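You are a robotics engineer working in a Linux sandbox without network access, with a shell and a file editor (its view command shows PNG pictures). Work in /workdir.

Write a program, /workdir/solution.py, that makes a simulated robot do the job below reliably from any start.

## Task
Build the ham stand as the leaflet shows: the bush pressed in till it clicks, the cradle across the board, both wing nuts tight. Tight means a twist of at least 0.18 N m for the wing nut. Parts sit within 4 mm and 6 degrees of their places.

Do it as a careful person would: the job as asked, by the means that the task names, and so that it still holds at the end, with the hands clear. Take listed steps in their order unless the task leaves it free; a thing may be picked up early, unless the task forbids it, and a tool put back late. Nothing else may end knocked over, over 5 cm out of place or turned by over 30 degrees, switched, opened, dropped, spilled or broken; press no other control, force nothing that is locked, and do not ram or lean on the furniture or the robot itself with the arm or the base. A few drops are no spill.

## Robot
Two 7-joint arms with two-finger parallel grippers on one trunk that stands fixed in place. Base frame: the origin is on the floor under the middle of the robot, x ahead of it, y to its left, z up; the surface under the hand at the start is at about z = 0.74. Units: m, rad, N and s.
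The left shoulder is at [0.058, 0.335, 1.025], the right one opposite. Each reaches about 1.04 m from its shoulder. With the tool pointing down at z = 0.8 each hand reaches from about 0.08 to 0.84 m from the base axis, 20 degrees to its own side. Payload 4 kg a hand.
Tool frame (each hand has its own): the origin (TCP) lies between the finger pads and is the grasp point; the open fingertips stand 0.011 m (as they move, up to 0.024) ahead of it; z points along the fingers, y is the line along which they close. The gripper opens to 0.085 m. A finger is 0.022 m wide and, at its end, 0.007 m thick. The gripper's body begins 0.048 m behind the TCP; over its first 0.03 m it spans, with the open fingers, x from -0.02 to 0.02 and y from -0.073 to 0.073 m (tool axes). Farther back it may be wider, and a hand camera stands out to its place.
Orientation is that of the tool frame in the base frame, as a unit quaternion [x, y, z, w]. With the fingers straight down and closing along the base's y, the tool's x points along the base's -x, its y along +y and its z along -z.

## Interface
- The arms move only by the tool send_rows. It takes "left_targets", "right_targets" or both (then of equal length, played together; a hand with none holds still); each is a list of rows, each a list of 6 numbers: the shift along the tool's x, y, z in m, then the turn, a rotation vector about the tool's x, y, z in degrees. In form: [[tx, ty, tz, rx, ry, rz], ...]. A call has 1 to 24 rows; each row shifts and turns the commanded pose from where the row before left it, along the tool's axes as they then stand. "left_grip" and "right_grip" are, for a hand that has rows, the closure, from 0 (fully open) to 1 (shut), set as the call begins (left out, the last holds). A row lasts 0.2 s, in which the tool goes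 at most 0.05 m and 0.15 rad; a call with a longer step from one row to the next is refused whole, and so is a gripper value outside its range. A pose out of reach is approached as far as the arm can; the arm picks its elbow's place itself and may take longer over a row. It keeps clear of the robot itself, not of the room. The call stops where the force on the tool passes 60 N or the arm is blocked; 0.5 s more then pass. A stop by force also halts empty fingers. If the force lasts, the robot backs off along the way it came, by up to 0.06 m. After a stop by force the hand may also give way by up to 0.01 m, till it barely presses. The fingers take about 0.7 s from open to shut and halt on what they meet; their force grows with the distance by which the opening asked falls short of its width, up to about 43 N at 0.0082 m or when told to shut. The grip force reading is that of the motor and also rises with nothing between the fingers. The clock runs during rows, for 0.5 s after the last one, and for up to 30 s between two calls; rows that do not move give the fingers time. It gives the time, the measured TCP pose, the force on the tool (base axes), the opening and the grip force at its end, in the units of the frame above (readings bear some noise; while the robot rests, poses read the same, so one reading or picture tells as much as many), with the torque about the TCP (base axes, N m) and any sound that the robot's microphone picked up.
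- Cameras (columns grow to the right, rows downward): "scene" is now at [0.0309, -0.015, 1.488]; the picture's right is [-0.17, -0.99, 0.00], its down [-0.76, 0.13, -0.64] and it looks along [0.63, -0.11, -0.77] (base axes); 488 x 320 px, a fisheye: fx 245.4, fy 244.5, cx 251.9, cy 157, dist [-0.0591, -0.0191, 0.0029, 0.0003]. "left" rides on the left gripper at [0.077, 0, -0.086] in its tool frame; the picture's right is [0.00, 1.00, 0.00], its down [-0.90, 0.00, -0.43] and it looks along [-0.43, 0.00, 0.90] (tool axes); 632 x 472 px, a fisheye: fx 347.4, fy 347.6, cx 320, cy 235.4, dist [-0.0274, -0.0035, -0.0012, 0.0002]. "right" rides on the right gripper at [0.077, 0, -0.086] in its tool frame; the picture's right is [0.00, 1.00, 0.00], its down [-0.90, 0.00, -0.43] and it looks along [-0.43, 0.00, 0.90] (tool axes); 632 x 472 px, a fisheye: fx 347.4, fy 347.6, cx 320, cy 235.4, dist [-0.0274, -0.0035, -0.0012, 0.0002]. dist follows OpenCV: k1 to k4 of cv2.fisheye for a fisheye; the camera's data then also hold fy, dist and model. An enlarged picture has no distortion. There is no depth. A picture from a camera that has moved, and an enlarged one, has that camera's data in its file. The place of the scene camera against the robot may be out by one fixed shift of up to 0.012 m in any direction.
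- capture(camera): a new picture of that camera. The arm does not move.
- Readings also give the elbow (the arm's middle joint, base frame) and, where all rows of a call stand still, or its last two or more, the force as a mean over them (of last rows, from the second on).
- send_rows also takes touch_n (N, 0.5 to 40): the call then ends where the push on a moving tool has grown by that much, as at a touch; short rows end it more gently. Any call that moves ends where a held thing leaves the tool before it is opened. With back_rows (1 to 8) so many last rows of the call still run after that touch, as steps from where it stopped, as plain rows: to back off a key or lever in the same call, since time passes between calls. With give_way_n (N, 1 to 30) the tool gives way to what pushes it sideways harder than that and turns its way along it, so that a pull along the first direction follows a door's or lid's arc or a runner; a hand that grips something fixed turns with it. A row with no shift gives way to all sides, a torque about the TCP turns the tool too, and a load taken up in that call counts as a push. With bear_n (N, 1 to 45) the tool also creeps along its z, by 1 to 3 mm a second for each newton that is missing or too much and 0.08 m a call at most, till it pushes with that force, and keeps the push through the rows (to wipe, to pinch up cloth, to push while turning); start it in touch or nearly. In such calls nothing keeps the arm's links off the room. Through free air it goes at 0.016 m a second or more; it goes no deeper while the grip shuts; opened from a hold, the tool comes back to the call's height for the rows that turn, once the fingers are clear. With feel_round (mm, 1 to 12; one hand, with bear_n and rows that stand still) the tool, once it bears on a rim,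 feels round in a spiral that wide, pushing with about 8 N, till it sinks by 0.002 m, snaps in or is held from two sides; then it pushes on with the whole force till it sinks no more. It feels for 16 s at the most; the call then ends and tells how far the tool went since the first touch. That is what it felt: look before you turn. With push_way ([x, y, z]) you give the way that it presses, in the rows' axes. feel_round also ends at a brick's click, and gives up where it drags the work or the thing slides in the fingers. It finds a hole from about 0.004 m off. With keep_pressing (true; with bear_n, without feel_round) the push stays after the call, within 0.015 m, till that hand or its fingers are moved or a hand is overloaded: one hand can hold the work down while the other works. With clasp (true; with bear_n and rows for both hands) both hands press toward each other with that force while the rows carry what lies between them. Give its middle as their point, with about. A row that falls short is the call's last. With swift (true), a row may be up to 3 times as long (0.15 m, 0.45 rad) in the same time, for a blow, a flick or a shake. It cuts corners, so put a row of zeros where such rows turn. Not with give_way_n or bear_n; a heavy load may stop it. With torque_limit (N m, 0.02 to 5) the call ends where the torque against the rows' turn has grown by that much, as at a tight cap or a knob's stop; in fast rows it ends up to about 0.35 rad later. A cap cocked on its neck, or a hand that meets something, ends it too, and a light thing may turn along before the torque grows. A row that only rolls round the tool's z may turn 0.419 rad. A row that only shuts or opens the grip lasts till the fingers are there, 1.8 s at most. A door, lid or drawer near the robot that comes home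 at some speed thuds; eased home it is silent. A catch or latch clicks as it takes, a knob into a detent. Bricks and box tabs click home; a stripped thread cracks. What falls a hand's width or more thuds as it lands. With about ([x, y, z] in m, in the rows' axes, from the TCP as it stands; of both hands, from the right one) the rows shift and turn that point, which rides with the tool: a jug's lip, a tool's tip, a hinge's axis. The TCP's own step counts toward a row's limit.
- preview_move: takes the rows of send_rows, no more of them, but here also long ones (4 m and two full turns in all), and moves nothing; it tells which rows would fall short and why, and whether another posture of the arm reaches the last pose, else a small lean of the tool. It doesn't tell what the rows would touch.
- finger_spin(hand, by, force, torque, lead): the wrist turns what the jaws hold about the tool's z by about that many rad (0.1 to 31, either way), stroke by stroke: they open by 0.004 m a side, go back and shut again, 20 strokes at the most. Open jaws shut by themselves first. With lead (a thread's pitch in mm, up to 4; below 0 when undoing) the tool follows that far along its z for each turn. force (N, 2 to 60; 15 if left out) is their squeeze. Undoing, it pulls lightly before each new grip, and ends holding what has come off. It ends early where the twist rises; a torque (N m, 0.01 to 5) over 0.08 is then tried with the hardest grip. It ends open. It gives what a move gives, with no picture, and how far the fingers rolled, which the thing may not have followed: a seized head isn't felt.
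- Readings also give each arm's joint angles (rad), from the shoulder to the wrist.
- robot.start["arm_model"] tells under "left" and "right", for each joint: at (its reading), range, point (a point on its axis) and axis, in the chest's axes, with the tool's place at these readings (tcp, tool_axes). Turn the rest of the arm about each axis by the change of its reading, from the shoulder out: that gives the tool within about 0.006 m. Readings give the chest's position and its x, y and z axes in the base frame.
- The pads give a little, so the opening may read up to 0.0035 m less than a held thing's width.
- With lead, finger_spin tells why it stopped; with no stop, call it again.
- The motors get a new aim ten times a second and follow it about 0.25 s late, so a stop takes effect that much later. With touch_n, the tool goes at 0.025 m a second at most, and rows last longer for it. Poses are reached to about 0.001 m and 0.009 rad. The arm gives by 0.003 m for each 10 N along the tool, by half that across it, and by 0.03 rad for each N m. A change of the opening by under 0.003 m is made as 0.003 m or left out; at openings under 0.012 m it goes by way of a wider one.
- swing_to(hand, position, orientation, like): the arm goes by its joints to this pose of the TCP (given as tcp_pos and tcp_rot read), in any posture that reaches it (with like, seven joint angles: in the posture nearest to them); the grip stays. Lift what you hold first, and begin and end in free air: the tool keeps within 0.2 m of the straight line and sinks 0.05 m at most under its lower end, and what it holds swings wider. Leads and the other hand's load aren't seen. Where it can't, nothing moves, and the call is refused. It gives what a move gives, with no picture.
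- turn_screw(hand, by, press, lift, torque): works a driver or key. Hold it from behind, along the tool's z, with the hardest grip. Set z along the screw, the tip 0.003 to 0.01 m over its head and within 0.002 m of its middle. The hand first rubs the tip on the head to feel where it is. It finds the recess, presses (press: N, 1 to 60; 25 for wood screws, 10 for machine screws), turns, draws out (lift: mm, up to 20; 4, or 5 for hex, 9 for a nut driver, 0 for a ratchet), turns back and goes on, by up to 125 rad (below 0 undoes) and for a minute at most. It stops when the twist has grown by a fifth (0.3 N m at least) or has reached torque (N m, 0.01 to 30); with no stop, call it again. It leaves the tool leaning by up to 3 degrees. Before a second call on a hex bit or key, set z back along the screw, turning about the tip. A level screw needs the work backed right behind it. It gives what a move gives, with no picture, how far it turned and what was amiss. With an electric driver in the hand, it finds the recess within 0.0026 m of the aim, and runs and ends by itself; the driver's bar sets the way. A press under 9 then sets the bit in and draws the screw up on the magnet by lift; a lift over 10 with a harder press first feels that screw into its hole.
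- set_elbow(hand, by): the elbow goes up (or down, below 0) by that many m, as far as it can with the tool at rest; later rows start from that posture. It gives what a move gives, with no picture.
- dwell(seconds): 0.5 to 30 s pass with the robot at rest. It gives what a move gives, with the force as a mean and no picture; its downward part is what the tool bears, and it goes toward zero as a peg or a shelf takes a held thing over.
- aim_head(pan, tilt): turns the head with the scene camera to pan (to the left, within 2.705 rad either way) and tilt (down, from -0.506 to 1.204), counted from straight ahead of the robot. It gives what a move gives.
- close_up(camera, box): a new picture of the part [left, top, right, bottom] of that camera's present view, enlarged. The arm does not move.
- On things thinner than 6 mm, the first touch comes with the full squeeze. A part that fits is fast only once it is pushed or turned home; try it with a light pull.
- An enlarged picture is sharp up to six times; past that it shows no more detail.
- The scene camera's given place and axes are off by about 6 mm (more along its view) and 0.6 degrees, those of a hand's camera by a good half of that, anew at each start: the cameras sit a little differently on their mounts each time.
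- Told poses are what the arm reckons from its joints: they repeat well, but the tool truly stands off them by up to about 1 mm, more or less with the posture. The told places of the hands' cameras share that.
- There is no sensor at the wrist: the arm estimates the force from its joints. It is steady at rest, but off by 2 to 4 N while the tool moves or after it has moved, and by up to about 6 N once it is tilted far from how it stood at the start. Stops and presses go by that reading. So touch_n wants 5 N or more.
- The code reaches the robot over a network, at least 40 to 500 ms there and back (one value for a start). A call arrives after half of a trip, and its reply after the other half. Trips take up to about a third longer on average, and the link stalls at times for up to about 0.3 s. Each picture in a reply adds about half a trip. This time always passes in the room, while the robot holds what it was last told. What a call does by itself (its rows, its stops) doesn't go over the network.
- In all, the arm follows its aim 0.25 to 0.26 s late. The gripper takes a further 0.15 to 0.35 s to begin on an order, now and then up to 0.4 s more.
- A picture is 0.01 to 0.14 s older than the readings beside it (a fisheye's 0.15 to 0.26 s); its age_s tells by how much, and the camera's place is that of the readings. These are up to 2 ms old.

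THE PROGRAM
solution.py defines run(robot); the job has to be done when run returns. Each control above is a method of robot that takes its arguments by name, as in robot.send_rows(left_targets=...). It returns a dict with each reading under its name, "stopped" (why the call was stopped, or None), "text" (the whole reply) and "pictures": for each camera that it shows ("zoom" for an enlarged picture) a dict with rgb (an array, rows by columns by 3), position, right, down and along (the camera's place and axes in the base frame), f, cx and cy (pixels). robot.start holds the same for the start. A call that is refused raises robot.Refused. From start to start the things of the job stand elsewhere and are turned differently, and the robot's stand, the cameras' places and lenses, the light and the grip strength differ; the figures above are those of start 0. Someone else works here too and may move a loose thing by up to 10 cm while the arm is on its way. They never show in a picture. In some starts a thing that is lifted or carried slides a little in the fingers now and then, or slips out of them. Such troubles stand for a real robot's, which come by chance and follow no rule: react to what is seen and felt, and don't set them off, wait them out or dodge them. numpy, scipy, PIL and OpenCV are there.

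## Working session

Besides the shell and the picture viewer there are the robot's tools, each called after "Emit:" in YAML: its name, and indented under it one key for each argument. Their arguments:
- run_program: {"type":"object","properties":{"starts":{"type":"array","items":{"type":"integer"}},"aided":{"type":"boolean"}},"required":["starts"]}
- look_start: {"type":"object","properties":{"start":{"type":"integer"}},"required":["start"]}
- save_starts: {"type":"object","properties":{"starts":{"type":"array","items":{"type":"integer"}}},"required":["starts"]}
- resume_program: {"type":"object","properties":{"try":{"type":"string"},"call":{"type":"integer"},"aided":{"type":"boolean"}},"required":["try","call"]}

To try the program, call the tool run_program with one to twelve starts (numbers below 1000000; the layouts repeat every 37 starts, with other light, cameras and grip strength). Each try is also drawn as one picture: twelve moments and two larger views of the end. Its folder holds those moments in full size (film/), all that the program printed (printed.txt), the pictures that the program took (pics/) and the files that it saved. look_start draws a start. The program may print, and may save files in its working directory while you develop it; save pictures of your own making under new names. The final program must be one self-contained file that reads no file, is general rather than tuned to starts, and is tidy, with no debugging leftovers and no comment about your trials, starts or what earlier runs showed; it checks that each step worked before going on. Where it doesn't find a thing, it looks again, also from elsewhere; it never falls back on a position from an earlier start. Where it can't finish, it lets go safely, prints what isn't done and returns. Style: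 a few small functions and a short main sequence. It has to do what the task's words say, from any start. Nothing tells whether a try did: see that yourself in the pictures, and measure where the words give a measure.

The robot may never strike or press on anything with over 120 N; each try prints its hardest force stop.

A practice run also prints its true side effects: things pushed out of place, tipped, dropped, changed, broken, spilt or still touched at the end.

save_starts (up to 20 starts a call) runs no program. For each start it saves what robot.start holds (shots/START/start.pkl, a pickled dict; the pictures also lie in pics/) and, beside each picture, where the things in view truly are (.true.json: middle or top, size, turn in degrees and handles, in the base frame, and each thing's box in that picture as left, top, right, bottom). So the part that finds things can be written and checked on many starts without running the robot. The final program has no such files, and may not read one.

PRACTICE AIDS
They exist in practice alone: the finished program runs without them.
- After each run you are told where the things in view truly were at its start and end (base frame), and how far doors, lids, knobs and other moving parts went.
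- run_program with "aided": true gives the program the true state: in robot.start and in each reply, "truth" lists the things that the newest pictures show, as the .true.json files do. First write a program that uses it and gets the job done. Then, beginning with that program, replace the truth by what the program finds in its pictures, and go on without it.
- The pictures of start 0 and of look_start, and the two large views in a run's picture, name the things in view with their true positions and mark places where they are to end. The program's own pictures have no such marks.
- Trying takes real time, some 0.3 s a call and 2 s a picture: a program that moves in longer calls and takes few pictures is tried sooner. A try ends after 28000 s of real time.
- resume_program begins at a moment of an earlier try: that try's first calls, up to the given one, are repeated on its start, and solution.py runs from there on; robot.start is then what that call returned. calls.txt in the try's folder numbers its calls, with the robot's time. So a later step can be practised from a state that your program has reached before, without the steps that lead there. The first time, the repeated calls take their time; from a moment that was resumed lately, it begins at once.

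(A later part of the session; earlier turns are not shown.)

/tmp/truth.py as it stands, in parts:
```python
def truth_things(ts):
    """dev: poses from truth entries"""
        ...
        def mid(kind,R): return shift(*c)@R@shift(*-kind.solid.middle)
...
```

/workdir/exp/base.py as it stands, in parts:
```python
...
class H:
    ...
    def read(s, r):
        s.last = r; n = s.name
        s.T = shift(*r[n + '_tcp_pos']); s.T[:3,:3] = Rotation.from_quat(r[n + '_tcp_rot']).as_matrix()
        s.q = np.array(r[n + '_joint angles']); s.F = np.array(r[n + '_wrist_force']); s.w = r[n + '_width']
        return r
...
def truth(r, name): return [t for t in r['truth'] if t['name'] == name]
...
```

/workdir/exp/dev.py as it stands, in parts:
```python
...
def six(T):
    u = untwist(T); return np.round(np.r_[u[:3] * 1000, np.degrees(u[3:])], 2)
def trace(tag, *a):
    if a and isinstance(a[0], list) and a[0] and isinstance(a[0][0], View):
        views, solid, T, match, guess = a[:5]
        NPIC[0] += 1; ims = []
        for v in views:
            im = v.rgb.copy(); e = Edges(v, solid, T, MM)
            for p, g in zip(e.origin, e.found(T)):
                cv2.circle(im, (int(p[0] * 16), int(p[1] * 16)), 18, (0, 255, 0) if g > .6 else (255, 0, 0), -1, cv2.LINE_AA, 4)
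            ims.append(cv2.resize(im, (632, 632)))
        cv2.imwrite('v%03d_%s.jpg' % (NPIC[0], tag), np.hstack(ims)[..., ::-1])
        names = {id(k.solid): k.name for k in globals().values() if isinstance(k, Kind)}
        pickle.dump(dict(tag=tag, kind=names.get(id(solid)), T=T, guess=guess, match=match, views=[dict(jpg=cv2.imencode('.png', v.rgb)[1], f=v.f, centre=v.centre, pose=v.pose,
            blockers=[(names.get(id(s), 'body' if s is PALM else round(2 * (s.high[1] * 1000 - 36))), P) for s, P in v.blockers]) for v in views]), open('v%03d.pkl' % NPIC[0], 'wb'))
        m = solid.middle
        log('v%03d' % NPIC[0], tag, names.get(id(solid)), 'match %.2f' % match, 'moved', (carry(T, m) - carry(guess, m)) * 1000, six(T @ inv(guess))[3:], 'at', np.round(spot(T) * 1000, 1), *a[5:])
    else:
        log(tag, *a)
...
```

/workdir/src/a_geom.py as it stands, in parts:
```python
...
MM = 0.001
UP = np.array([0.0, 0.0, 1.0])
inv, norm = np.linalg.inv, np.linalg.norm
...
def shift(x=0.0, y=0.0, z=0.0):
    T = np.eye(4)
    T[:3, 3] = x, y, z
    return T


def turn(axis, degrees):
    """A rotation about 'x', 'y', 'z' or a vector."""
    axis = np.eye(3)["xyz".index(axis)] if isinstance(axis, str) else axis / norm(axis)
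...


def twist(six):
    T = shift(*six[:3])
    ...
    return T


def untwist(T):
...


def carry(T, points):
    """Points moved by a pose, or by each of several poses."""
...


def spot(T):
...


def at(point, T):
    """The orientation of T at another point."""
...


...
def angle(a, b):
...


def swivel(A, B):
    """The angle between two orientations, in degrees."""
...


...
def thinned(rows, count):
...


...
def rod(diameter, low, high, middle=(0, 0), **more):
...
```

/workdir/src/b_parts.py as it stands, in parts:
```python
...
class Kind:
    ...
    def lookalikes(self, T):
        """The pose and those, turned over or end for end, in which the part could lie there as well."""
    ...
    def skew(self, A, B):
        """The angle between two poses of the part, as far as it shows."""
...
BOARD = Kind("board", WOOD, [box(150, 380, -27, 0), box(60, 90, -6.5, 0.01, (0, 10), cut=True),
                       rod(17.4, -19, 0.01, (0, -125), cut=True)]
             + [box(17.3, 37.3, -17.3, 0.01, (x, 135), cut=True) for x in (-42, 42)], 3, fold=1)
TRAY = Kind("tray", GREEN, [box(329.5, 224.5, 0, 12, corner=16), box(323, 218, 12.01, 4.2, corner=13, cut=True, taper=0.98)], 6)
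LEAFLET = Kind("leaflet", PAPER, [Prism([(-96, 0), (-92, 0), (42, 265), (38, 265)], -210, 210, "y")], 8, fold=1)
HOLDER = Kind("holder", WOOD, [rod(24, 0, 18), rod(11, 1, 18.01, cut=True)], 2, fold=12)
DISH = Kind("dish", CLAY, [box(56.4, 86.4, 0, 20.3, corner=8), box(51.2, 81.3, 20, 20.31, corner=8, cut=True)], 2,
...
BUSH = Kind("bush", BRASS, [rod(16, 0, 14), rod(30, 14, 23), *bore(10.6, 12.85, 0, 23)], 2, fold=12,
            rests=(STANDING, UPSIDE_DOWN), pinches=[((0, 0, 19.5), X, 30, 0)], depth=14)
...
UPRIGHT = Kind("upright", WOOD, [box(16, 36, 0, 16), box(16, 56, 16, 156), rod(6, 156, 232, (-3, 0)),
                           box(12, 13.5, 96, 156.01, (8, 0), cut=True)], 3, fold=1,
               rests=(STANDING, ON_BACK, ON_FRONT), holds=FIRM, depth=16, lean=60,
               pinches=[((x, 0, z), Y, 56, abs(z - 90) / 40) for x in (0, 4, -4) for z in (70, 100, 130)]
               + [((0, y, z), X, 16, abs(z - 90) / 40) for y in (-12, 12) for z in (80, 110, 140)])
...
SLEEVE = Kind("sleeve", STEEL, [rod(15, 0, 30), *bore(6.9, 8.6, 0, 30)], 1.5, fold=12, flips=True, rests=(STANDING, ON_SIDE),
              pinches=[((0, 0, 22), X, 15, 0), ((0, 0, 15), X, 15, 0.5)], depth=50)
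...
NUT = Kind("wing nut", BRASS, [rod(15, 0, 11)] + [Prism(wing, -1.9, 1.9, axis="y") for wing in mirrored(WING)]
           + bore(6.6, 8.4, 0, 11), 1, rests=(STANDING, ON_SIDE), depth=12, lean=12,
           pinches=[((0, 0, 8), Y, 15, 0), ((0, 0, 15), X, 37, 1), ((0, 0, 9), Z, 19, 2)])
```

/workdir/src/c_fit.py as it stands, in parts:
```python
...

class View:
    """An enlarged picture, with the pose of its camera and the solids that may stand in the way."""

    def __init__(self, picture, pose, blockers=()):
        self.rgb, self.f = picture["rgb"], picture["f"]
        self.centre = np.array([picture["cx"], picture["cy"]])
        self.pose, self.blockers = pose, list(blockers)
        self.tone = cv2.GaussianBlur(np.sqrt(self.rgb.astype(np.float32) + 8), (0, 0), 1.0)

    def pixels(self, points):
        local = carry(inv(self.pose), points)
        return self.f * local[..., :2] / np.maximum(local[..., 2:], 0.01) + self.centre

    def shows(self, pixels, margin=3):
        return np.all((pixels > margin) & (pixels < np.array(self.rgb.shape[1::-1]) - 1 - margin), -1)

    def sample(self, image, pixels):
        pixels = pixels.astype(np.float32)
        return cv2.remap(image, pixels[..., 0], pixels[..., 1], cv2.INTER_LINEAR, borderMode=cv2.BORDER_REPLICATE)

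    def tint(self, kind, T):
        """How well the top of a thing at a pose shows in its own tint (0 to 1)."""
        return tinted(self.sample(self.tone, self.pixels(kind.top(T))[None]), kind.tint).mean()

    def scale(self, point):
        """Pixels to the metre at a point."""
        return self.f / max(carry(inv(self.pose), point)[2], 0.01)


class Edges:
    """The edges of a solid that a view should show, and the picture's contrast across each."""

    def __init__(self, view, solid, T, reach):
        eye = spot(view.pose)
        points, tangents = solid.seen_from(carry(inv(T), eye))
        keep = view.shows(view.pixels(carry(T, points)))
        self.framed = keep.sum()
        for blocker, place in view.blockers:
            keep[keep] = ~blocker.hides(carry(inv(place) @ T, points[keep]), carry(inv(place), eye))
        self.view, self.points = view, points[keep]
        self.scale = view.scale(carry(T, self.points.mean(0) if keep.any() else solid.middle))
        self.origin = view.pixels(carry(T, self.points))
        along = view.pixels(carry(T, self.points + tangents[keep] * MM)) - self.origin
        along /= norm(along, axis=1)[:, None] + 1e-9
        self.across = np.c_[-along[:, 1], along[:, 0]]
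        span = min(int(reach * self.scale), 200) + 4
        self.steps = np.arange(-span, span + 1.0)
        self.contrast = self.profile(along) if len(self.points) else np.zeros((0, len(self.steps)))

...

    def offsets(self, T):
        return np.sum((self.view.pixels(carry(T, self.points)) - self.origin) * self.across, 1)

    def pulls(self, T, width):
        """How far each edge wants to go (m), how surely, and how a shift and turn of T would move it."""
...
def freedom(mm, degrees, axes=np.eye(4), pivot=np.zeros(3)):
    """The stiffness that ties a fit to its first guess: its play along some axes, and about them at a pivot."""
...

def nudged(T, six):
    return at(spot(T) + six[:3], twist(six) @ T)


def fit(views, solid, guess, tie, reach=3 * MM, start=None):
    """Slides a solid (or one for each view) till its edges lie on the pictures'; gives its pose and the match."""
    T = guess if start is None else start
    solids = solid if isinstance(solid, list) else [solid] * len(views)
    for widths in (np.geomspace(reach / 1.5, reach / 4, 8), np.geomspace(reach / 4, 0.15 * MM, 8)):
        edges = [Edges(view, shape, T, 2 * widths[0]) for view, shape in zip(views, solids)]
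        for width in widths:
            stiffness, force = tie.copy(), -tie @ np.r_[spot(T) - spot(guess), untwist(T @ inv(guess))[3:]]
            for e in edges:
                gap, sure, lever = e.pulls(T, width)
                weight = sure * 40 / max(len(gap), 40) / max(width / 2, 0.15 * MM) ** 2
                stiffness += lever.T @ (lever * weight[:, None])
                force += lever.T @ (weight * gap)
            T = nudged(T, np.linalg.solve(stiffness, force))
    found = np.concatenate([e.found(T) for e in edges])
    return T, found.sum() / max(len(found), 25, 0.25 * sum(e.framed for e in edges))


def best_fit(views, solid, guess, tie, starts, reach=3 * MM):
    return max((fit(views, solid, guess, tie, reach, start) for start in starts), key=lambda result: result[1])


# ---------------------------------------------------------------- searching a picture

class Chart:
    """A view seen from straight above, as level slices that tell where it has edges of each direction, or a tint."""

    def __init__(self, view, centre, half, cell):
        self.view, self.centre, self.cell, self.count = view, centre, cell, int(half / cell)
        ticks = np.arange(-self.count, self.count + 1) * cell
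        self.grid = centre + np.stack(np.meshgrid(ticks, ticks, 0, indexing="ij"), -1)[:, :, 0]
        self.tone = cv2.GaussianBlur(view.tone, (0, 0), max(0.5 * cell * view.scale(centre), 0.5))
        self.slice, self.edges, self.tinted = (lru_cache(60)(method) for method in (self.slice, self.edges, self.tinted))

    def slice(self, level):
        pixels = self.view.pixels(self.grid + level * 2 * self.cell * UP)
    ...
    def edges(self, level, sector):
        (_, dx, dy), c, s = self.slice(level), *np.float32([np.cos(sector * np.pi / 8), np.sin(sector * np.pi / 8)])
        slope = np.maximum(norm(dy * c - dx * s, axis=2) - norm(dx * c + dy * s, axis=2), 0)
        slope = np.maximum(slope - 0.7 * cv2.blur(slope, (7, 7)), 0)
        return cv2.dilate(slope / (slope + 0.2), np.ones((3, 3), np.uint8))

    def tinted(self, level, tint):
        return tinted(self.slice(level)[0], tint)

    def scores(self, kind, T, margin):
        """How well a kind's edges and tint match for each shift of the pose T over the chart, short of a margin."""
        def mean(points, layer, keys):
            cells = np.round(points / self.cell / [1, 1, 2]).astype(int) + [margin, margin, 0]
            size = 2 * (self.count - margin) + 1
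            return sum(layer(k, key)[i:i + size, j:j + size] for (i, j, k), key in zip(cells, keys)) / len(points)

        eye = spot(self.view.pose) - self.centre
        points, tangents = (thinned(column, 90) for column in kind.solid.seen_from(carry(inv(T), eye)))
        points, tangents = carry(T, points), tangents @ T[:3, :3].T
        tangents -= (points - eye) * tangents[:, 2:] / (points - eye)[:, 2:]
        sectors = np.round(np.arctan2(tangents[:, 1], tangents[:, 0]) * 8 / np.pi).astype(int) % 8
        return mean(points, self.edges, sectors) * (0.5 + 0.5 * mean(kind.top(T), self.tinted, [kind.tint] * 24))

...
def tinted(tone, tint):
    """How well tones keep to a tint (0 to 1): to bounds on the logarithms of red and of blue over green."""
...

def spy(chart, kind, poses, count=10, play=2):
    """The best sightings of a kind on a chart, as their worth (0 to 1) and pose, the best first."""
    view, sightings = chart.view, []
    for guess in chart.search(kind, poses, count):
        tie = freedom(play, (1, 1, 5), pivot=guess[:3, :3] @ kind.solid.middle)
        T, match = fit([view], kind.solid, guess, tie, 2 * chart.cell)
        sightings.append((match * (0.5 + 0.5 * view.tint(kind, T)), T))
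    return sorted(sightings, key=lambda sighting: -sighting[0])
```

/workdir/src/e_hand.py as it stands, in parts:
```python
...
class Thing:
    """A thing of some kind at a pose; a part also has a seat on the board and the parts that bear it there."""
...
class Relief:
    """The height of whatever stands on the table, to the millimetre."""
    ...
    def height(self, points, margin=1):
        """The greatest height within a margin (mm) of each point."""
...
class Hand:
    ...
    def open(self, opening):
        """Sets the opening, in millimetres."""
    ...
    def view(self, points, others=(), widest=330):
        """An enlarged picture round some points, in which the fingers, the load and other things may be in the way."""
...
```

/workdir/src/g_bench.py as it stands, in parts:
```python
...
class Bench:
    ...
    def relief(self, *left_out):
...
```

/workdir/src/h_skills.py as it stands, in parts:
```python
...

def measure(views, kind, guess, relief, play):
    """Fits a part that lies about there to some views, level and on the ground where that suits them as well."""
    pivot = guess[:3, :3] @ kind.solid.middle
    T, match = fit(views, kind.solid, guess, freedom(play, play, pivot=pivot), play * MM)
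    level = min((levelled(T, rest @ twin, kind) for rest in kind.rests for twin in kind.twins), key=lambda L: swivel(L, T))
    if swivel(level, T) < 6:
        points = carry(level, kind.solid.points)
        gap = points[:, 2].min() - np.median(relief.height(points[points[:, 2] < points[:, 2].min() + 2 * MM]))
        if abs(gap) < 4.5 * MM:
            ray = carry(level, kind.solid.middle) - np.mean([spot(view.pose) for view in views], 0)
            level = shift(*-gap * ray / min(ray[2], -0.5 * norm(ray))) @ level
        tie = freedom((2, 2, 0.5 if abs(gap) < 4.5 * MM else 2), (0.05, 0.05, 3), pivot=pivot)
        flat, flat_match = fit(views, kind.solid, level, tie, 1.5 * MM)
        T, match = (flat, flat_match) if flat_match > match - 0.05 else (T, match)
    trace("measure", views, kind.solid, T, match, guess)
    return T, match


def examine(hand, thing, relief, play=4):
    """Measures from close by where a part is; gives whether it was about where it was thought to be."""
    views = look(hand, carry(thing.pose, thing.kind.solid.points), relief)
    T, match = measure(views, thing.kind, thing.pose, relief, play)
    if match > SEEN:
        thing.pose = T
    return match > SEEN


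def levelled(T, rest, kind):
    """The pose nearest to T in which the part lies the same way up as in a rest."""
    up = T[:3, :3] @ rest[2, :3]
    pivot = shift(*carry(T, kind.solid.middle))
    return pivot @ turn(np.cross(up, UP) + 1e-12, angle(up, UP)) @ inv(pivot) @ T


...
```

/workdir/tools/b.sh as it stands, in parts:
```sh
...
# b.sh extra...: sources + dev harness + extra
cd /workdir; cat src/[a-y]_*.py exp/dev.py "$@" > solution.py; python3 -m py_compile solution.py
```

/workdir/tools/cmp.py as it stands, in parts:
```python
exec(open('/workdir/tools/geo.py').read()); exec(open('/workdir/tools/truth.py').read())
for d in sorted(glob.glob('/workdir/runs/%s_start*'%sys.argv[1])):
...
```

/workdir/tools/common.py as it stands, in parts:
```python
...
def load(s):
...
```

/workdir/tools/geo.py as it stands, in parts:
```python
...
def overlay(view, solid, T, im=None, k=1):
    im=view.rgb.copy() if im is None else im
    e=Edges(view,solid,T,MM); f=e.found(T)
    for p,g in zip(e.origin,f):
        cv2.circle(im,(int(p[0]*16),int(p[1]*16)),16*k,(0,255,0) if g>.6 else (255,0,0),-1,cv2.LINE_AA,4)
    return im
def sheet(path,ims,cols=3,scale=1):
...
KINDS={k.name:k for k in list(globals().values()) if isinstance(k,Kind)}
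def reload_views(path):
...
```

View /workdir/view/a.png

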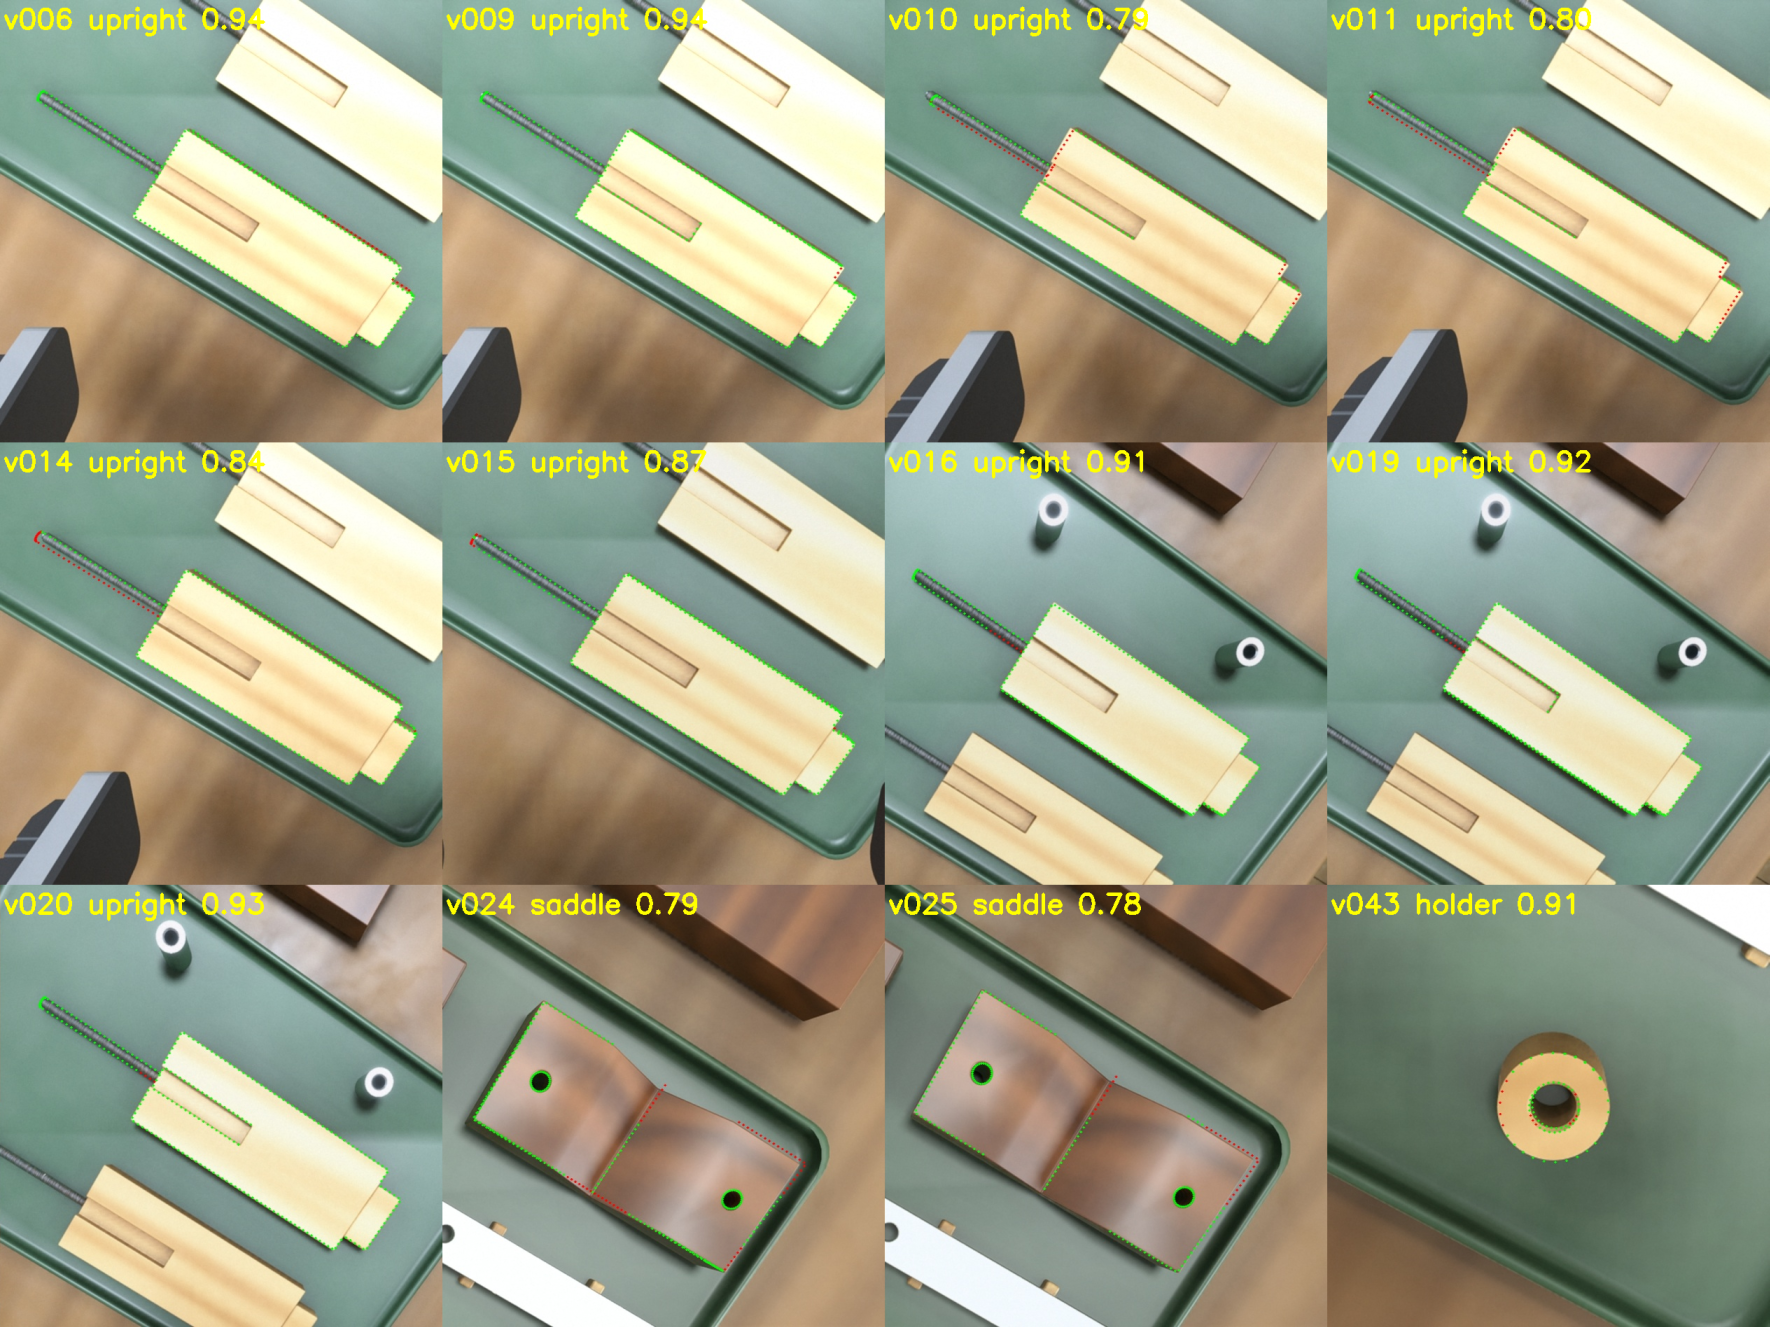

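```bash
cd /workdir && python3 - <<'E'
s=open('src/c_fit.py').read()
a=s.index('def nudged('); b=s.index('# ---------------------------------------------------------------- searching a picture')
s=s[:a]+'''def nudged(T, six):
    return at(spot(T) + six[:3], twist(six) @ T)


def sweep(edges, guess, tie):
    """The likeliest pose within the play of a tie, found by trying many, ever closer round the best."""
    spread, dice, best = np.linalg.cholesky(inv(tie)), np.random.default_rng(0), np.zeros((1, 6))
    for scatter, cell, count in ((1, 0.8 * MM, 2500), (0.3, 0.45 * MM, 1200), (0.12, 0.25 * MM, 600)):
        tries = best[dice.integers(len(best), size=count)] + scatter * dice.standard_normal((count, 6))
        moves = tries @ spread.T
        poses = np.tile(guess, (count, 1, 1))
        poses[:, :3, :3] = Rotation.from_rotvec(moves[:, 3:]).as_matrix() @ guess[:3, :3]
        poses[:, :3, 3] += moves[:, :3]
        scores = np.mean([e.scores(poses, cell) for e in edges], 0) - 0.002 * np.sum(tries ** 2, 1)
        best = tries[np.argsort(-scores)[:25]]
    return poses[scores.argmax()]


def fit(views, solid, guess, tie):
    """Slides a solid (or one for each view) till its edges lie on the pictures'.

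    Gives its pose, the share of its edges that are found, and how much speaks for it in all.
    """
    solids = solid if isinstance(solid, list) else [solid] * len(views)
    T = sweep([Edges(view, shape, guess) for view, shape in zip(views, solids)], guess, tie)
    edges = [Edges(view, shape, T) for view, shape in zip(views, solids)]
    for width in np.geomspace(0.6 * MM, 0.15 * MM, 8):
        stiffness, force = tie.copy(), -tie @ np.r_[spot(T) - spot(guess), untwist(T @ inv(guess))[3:]]
        for e in edges:
            gap, sure, lever = e.pulls(T, width)
            weight = sure * 12 / max(len(gap), 40) / max(width / 2, 0.15 * MM, 0.5 / e.scale) ** 2
            stiffness += lever.T @ (lever * weight[:, None])
            force += lever.T @ (weight * gap)
        T = nudged(T, np.linalg.solve(stiffness, force))
    found = np.concatenate([e.found(T) for e in edges])
    return T, found.sum() / max(len(found), 25, 0.25 * sum(e.framed for e in edges)), np.sum(found - 0.6)


'''+s[b:]
s=s.replace("def __init__(self, view, solid, T, reach):","def __init__(self, view, solid, T):")
s=s.replace("span = min(int(reach * self.scale), 200) + 4","span = min(int(1.5 * MM * self.scale), 50) + 6")
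s=s.replace('''    def offsets(self, T):''','''    def scores(self, poses, cell):
        """Roughly how well the picture has the edges where each of many poses puts them."""
        if not len(self.points):
            return np.zeros(len(poses))
        shrink = min(1, 2 ** (np.round(-2 * np.log2(cell * self.scale)) / 2))
        layers = self.view.layers(shrink)
        points, across = thinned(self.points, 100), thinned(self.across, 100)
        pixels = self.view.pixels(carry(poses.astype(np.float32), points.astype(np.float32)))
        column, row = np.clip((pixels + 0.5) * shrink, 0, np.array(layers.shape[:0:-1]) - 1).astype(int).T
        return layers[sectors(across[:, ::-1] * [1, -1])[:, None], row, column].mean(0)

    def offsets(self, T):''')
s=s.replace('''class View:''','''def sectors(directions):
    """Which of eight ways each line runs."""
    return np.round(np.arctan2(directions[:, 1], directions[:, 0]) * 8 / np.pi).astype(int) % 8


def edge_layer(dx, dy, sector):
    """Where a picture with these gradients has a crisp edge that runs one of the eight ways (0 to 1)."""
    c, s = np.float32([np.cos(sector * np.pi / 8), np.sin(sector * np.pi / 8)])
    slope = np.maximum(norm(dy * c - dx * s, axis=2) - norm(dx * c + dy * s, axis=2), 0)
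    slope = np.maximum(slope - 0.7 * cv2.blur(slope, (7, 7)), 0)
    return cv2.dilate(slope / (slope + 0.2), np.ones((3, 3), np.uint8))


class View:''')
s=s.replace('''(0, 0), 1.0)

    def pixels''','''(0, 0), 1.0)
        self.layers = lru_cache(None)(self.layers)

    def layers(self, shrink):
        """The edges of each direction in a shrunken copy."""
        dy, dx = np.gradient(cv2.resize(self.tone, None, fx=shrink, fy=shrink, interpolation=cv2.INTER_AREA), axis=(0, 1))
        return np.array([cv2.blur(edge_layer(dx, dy, sector), (3, 3)) for sector in range(8)])

    def pixels''')
a=s.index("        (_, dx, dy), c, s = self.slice"); b=s.index("    def tinted(self, level")
s=s[:a]+"        return edge_layer(*self.slice(level)[1:], sector)\n\n"+s[b:]
s=s.replace('''        sectors = np.round(np.arctan2(tangents[:, 1], tangents[:, 0]) * 8 / np.pi).astype(int) % 8
        return mean(points, self.edges, sectors) *''','''        return mean(points, self.edges, sectors(tangents)) *''')
s=s.replace("def spy(chart, kind, poses, count=10, play=2):","def spy(chart, kind, poses, count, play):")
s=s.replace('''        tie = freedom(play, (1, 1, 5), pivot=guess[:3, :3] @ kind.solid.middle)
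        T, match = fit([view], kind.solid, guess, tie, 2 * chart.cell)''','''        T, match, _ = fit([view], kind.solid, guess, freedom(play, (0.1, 0.1, 3), pivot=guess[:3, :3] @ kind.solid.middle))''')
open('src/c_fit.py','w').write(s)

s=open('src/b_parts.py').read()
s=s.replace("[rod(24, 0, 18), rod(11, 1, 18.01, cut=True)]","[rod(26, 0, 18), rod(11.6, 1, 18.01, cut=True)]")
open('src/b_parts.py','w').write(s)

s=open('src/h_skills.py').read()
a=s.index('def measure('); b=s.index('def examine(')
s=s[:a]+'''def measure(views, kind, guess, relief, play):
    """Fits a part that lies about there to some views: level on the ground, else level, else in any way."""
    pivot = guess[:3, :3] @ kind.solid.middle
    level = min((levelled(guess, rest @ twin) for rest in kind.rests for twin in kind.twins), key=lambda L: swivel(L, guess))
    level = shift(*carry(guess, kind.solid.middle) - carry(level, kind.solid.middle)) @ level
    ray = carry(guess, kind.solid.middle) - np.mean([spot(view.pose) for view in views], 0)
    lowered = shift(*-hover(kind, level, relief) * ray / min(ray[2], -0.5 * norm(ray))) @ level
    ways = [(lowered, (play, play, 0.3), (0.05, 0.05, play), 0), (level, (play, play, 4), (0.05, 0.05, play), 0.03),
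            (guess, play, 2 * play, 0.1)]
    best, lead = None, -1
    for start, mm, degrees, doubt in ways:
        if lead < 0.97 - doubt:
            found = fit(views, kind.solid, start, freedom(mm, degrees, pivot=pivot))
            if found[1] - doubt > lead:
                best, lead = found, found[1] - doubt
    trace("measure", views, kind.solid, *best[:2], guess)
    return best


def hover(kind, T, relief):
    """How far the foot of a part is over the ground."""
    points = carry(T, kind.skin)
    foot = points[points[:, 2] < points[:, 2].min() + 2 * MM]
    return foot[:, 2].min() - np.percentile(relief.height(foot), 30)


'''+s[b:]
s=s.replace('''def levelled(T, rest, kind):
    """The pose nearest to T in which the part lies the same way up as in a rest."""
    up = T[:3, :3] @ rest[2, :3]
    pivot = shift(*carry(T, kind.solid.middle))
    return pivot @ turn(np.cross(up, UP) + 1e-12, angle(up, UP)) @ inv(pivot) @ T
''','''def levelled(T, rest):
    """The orientation nearest to T's in which a thing lies the same way up as in a rest."""
    up = T[:3, :3] @ rest[2, :3]
    return at(spot(T), turn(np.cross(up, UP) + 1e-12, angle(up, UP)) @ T)
''')
open('src/h_skills.py','w').write(s)
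s=open('tools/geo.py').read()
s=s.replace("Edges(view,solid,T,MM)","Edges(view,solid,T)")
s+='''
def trace(*a): pass
'''
open('tools/geo.py','w').write(s)
s=open('exp/dev.py').read()
s=s.replace("Edges(v, solid, T, MM)","Edges(v, solid, T)")
open('exp/dev.py','w').write(s)
E
cat > tools/bench_measure.py <<'E'
exec(open('/workdir/tools/geo.py').read()); exec(open('/workdir/tools/truth.py').read())
rows={}
for d in sys.argv[1:]:
    d='/workdir/runs/'+d; s=int(d.split('start')[-1]); st,ts=load(s%37); tr=truth_things(ts)
    rel=Relief([Thing(k,pose=p) for k,p in tr if k in (BOARD,TRAY)]); last=None
    for f in sorted(glob.glob(d+'/v*.pkl')):
        D=pickle.load(open(f,'rb'))
        if D['tag']!='measure' or D['kind']=='holder': continue
        k=KINDS[D['kind']]; mid=lambda T:carry(T,k.solid.middle); c=[T for kk,T in tr if kk is k]
        if not c: continue
        T0=min(c,key=lambda T:norm(mid(T)-mid(D['guess'])))
        if norm(mid(T0)-mid(D['guess']))>14*MM or k.skew(D['guess'],T0)>30: continue
        D,vs=reload_views(f); t0=time.time()
        T,m,ev=measure(vs,k,D['guess'],rel,3)[:3]; dt=time.time()-t0
        fm=lambda P:'%.1f/%+.1f/%.0f'%(norm((mid(P)-mid(T0))[:2])*1000,(mid(P)-mid(T0))[2]*1000,k.skew(P,T0))
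        alt=''
        if k in (UPRIGHT,BUSH,NUT): alt=' ev %.0f alt %s'%(ev,['%.0f'%measure(vs,k,g,rel,3)[2] for g in k.lookalikes(D['guess'])[1:]])
        rows.setdefault(k.name,[]).append('s%d %s n%d old %.2f %s  new %.2f %s %.1fs%s'%(s,f[-7:-4],len(vs),D['match'],fm(D['T']),m,fm(T),dt,alt))
for k,r in rows.items(): print(k); print('\n'.join('  '+x for x in r))
E
python3 tools/bench_measure.py 013_start8 013_start9
```

```text
upright
  s8 006 n1 old 0.87 1.9/-1.5/7  new 0.88 1.8/-1.3/7 0.3s ev 82 alt ['-72', '-60', '48']
  s8 010 n2 old 0.85 2.1/-1.4/7  new 0.86 2.1/-1.5/7 0.4s ev 149 alt ['-150', '-147', '134']
  s8 011 n1 old 0.84 0.3/-0.8/0  new 0.82 0.7/-0.5/0 0.3s ev 51 alt ['-51', '-51', '44']
  s9 009 n1 old 0.99 2.2/-1.1/2  new 0.90 2.3/-0.6/1 0.2s ev 72 alt ['-53', '-55', '59']
  s9 010 n2 old 0.92 2.1/-1.0/1  new 0.94 2.1/-1.0/1 0.5s ev 157 alt ['-110', '-124', '120']
  s9 011 n1 old 0.84 2.0/-1.8/1  new 0.80 1.9/-0.7/1 0.2s ev 56 alt ['-70', '-56', '57']
  s9 015 n2 old 0.87 2.5/-2.8/7  new 0.89 2.4/-2.6/7 0.4s ev 164 alt ['-118', '-129', '139']
  s9 019 n1 old 0.90 2.6/-3.4/6  new 0.81 2.1/-0.7/1 0.2s ev 62 alt ['-53', '-52', '60']
sleeve
  s8 016 n1 old 0.94 1.1/-0.3/10  new 0.93 1.1/-0.5/10 0.1s
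  s8 017 n2 old 0.94 1.4/+1.1/9  new 0.93 1.1/-0.1/11 0.4s
  s8 018 n1 old 0.97 0.8/-0.3/4  new 0.97 0.8/-0.5/5 0.1s
  s8 019 n2 old 0.96 1.2/+1.2/6  new 0.96 0.9/-0.0/5 0.3s
  s9 029 n1 old 0.93 1.2/-0.3/8  new 0.94 1.2/-0.5/9 0.2s
  s9 030 n2 old 0.92 1.3/+0.6/8  new 0.92 1.4/-0.2/9 0.3s
  s9 031 n1 old 0.91 1.6/-0.3/5  new 0.91 1.5/-0.5/5 0.1s
  s9 032 n2 old 0.92 1.7/+0.0/5  new 0.92 1.5/-0.4/6 0.4s
saddle
  s8 024 n1 old 0.79 3.5/-5.1/8  new 0.88 1.4/-0.2/0 0.2s
  s8 025 n2 old 0.78 2.7/-3.4/9  new 0.89 1.4/-0.2/0 0.5s
  s8 027 n1 old 0.50 2.4/+2.4/9  new 0.85 1.4/-0.5/0 0.3s
  s9 038 n1 old 0.85 3.5/-5.5/7  new 0.90 2.4/+0.9/0 0.2s
  s9 039 n2 old 0.88 2.3/-0.2/0  new 0.85 2.3/-0.5/0 0.6s
bar
  s8 028 n1 old 0.99 1.9/-0.4/0  new 0.99 1.9/-0.5/0 0.2s
  s8 029 n2 old 0.97 1.5/+1.3/0  new 0.94 1.5/+1.3/0 0.4s
  s9 040 n1 old 0.99 3.1/-1.4/0  new 0.99 3.1/-1.5/0 0.2s
  s9 041 n2 old 0.93 2.9/-0.6/0  new 0.93 2.9/-0.6/0 0.4s
dish
  s8 030 n1 old 0.91 2.3/-2.1/6  new 0.91 1.5/-0.5/0 0.2s
  s8 031 n2 old 0.84 2.0/-1.1/5  new 0.75 1.6/-0.3/0 0.4s
  s9 043 n2 old 0.73 2.9/-2.5/0  new 0.79 3.1/-3.4/0 0.3s
brace
  s8 032 n1 old 0.97 1.2/-5.6/7  new 0.96 1.2/-5.8/7 0.2s
  s8 033 n2 old 0.93 0.7/-3.8/7  new 0.94 1.2/-4.3/7 0.4s
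  s9 044 n1 old 1.00 2.1/-8.7/6  new 0.99 2.1/-6.6/0 0.2s
  s9 045 n2 old 0.95 1.9/-6.3/0  new 0.88 1.5/-7.6/0 0.4s
bush
  s8 034 n1 old 0.97 1.6/+0.7/0  new 0.98 1.7/+0.1/0 0.1s ev 62 alt ['0']
  s8 036 n2 old 0.97 1.7/+1.7/0  new 0.97 1.8/+0.6/0 0.3s ev 119 alt ['-83']
  s9 048 n2 old 0.97 2.8/+1.8/0  new 0.97 2.8/+0.6/0 0.3s ev 120 alt ['-66']
wing nut
  s8 037 n1 old 0.78 3.5/-5.4/7  new 0.90 1.6/-1.2/1 0.2s ev 81 alt ['-12']
  s8 039 n2 old 0.89 1.8/+1.9/1  new 0.87 2.1/+2.6/1 0.5s ev 146 alt ['-41']
  s8 040 n1 old 0.83 1.5/-1.6/10  new 0.85 1.2/-0.1/0 0.2s ev 59 alt ['-14']
  s8 042 n2 old 0.88 1.6/+1.7/0  new 0.87 1.4/+0.4/0 0.4s ev 138 alt ['-44']
  s9 049 n1 old 0.73 3.2/-6.0/7  new 0.86 2.7/-0.1/1 0.2s ev 69 alt ['-20']
  s9 051 n2 old 0.83 3.1/+1.8/1  new 0.82 2.6/+0.4/1 0.5s ev 118 alt ['-69']
  s9 052 n1 old 0.92 2.7/-0.7/0  new 0.93 2.7/-0.8/0 0.1s ev 87 alt []
  s9 053 n2 old 0.93 2.5/-0.8/0  new 0.93 2.5/-0.8/0 0.3s ev 186 alt []
```

```bash
cd /workdir && cat > /tmp/t.py <<'E'
exec(open('/workdir/tools/geo.py').read()); exec(open('/workdir/tools/truth.py').read())
ims=[]
for s,n in ((8,16),(9,29),(8,32),(9,44),(8,6),(9,19),(9,43),(8,11)):
    st,ts=load(s); tr=truth_things(ts); D,vs=reload_views('runs/013_start%d/v%03d.pkl'%(s,n)); k=KINDS[D['kind']]
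    T0=min([T for kk,T in tr if kk is k],key=lambda T:norm(carry(T,k.solid.middle)-carry(D['guess'],k.solid.middle)))
    T,m,ev=fit(vs[:1],k.solid,T0,freedom((3,3,.1),(.05,.05,1),pivot=T0[:3,:3]@k.solid.middle))
    print(s,n,k.name,round(m,2),(spot(T)-spot(T0))*1000)
    im=overlay(vs[0],k.solid,T)
    if k is SLEEVE: im=cv2.resize(im[200:450,200:450],(632,632))
    ims.append(im)
sheet('view/a.png',ims,4,0.75)
E
python3 /tmp/t.py
```

```text
8 16 sleeve 0.94 [-0.563  1.079  0.003]
9 29 sleeve 0.94 [-1.135  0.512  0.003]
8 32 brace 0.79 [ 0.665 -1.518 -0.034]
9 44 brace 0.96 [ 0.961 -2.446 -0.052]
8 6 upright 0.73 [ 0.165  0.996 -0.037]
9 19 upright 0.75 [-0.872  0.702 -0.043]
9 43 dish 0.68 [ 1.002 -2.329 -0.034]
8 11 upright 0.83 [-0.349 -0.079  0.008]
```

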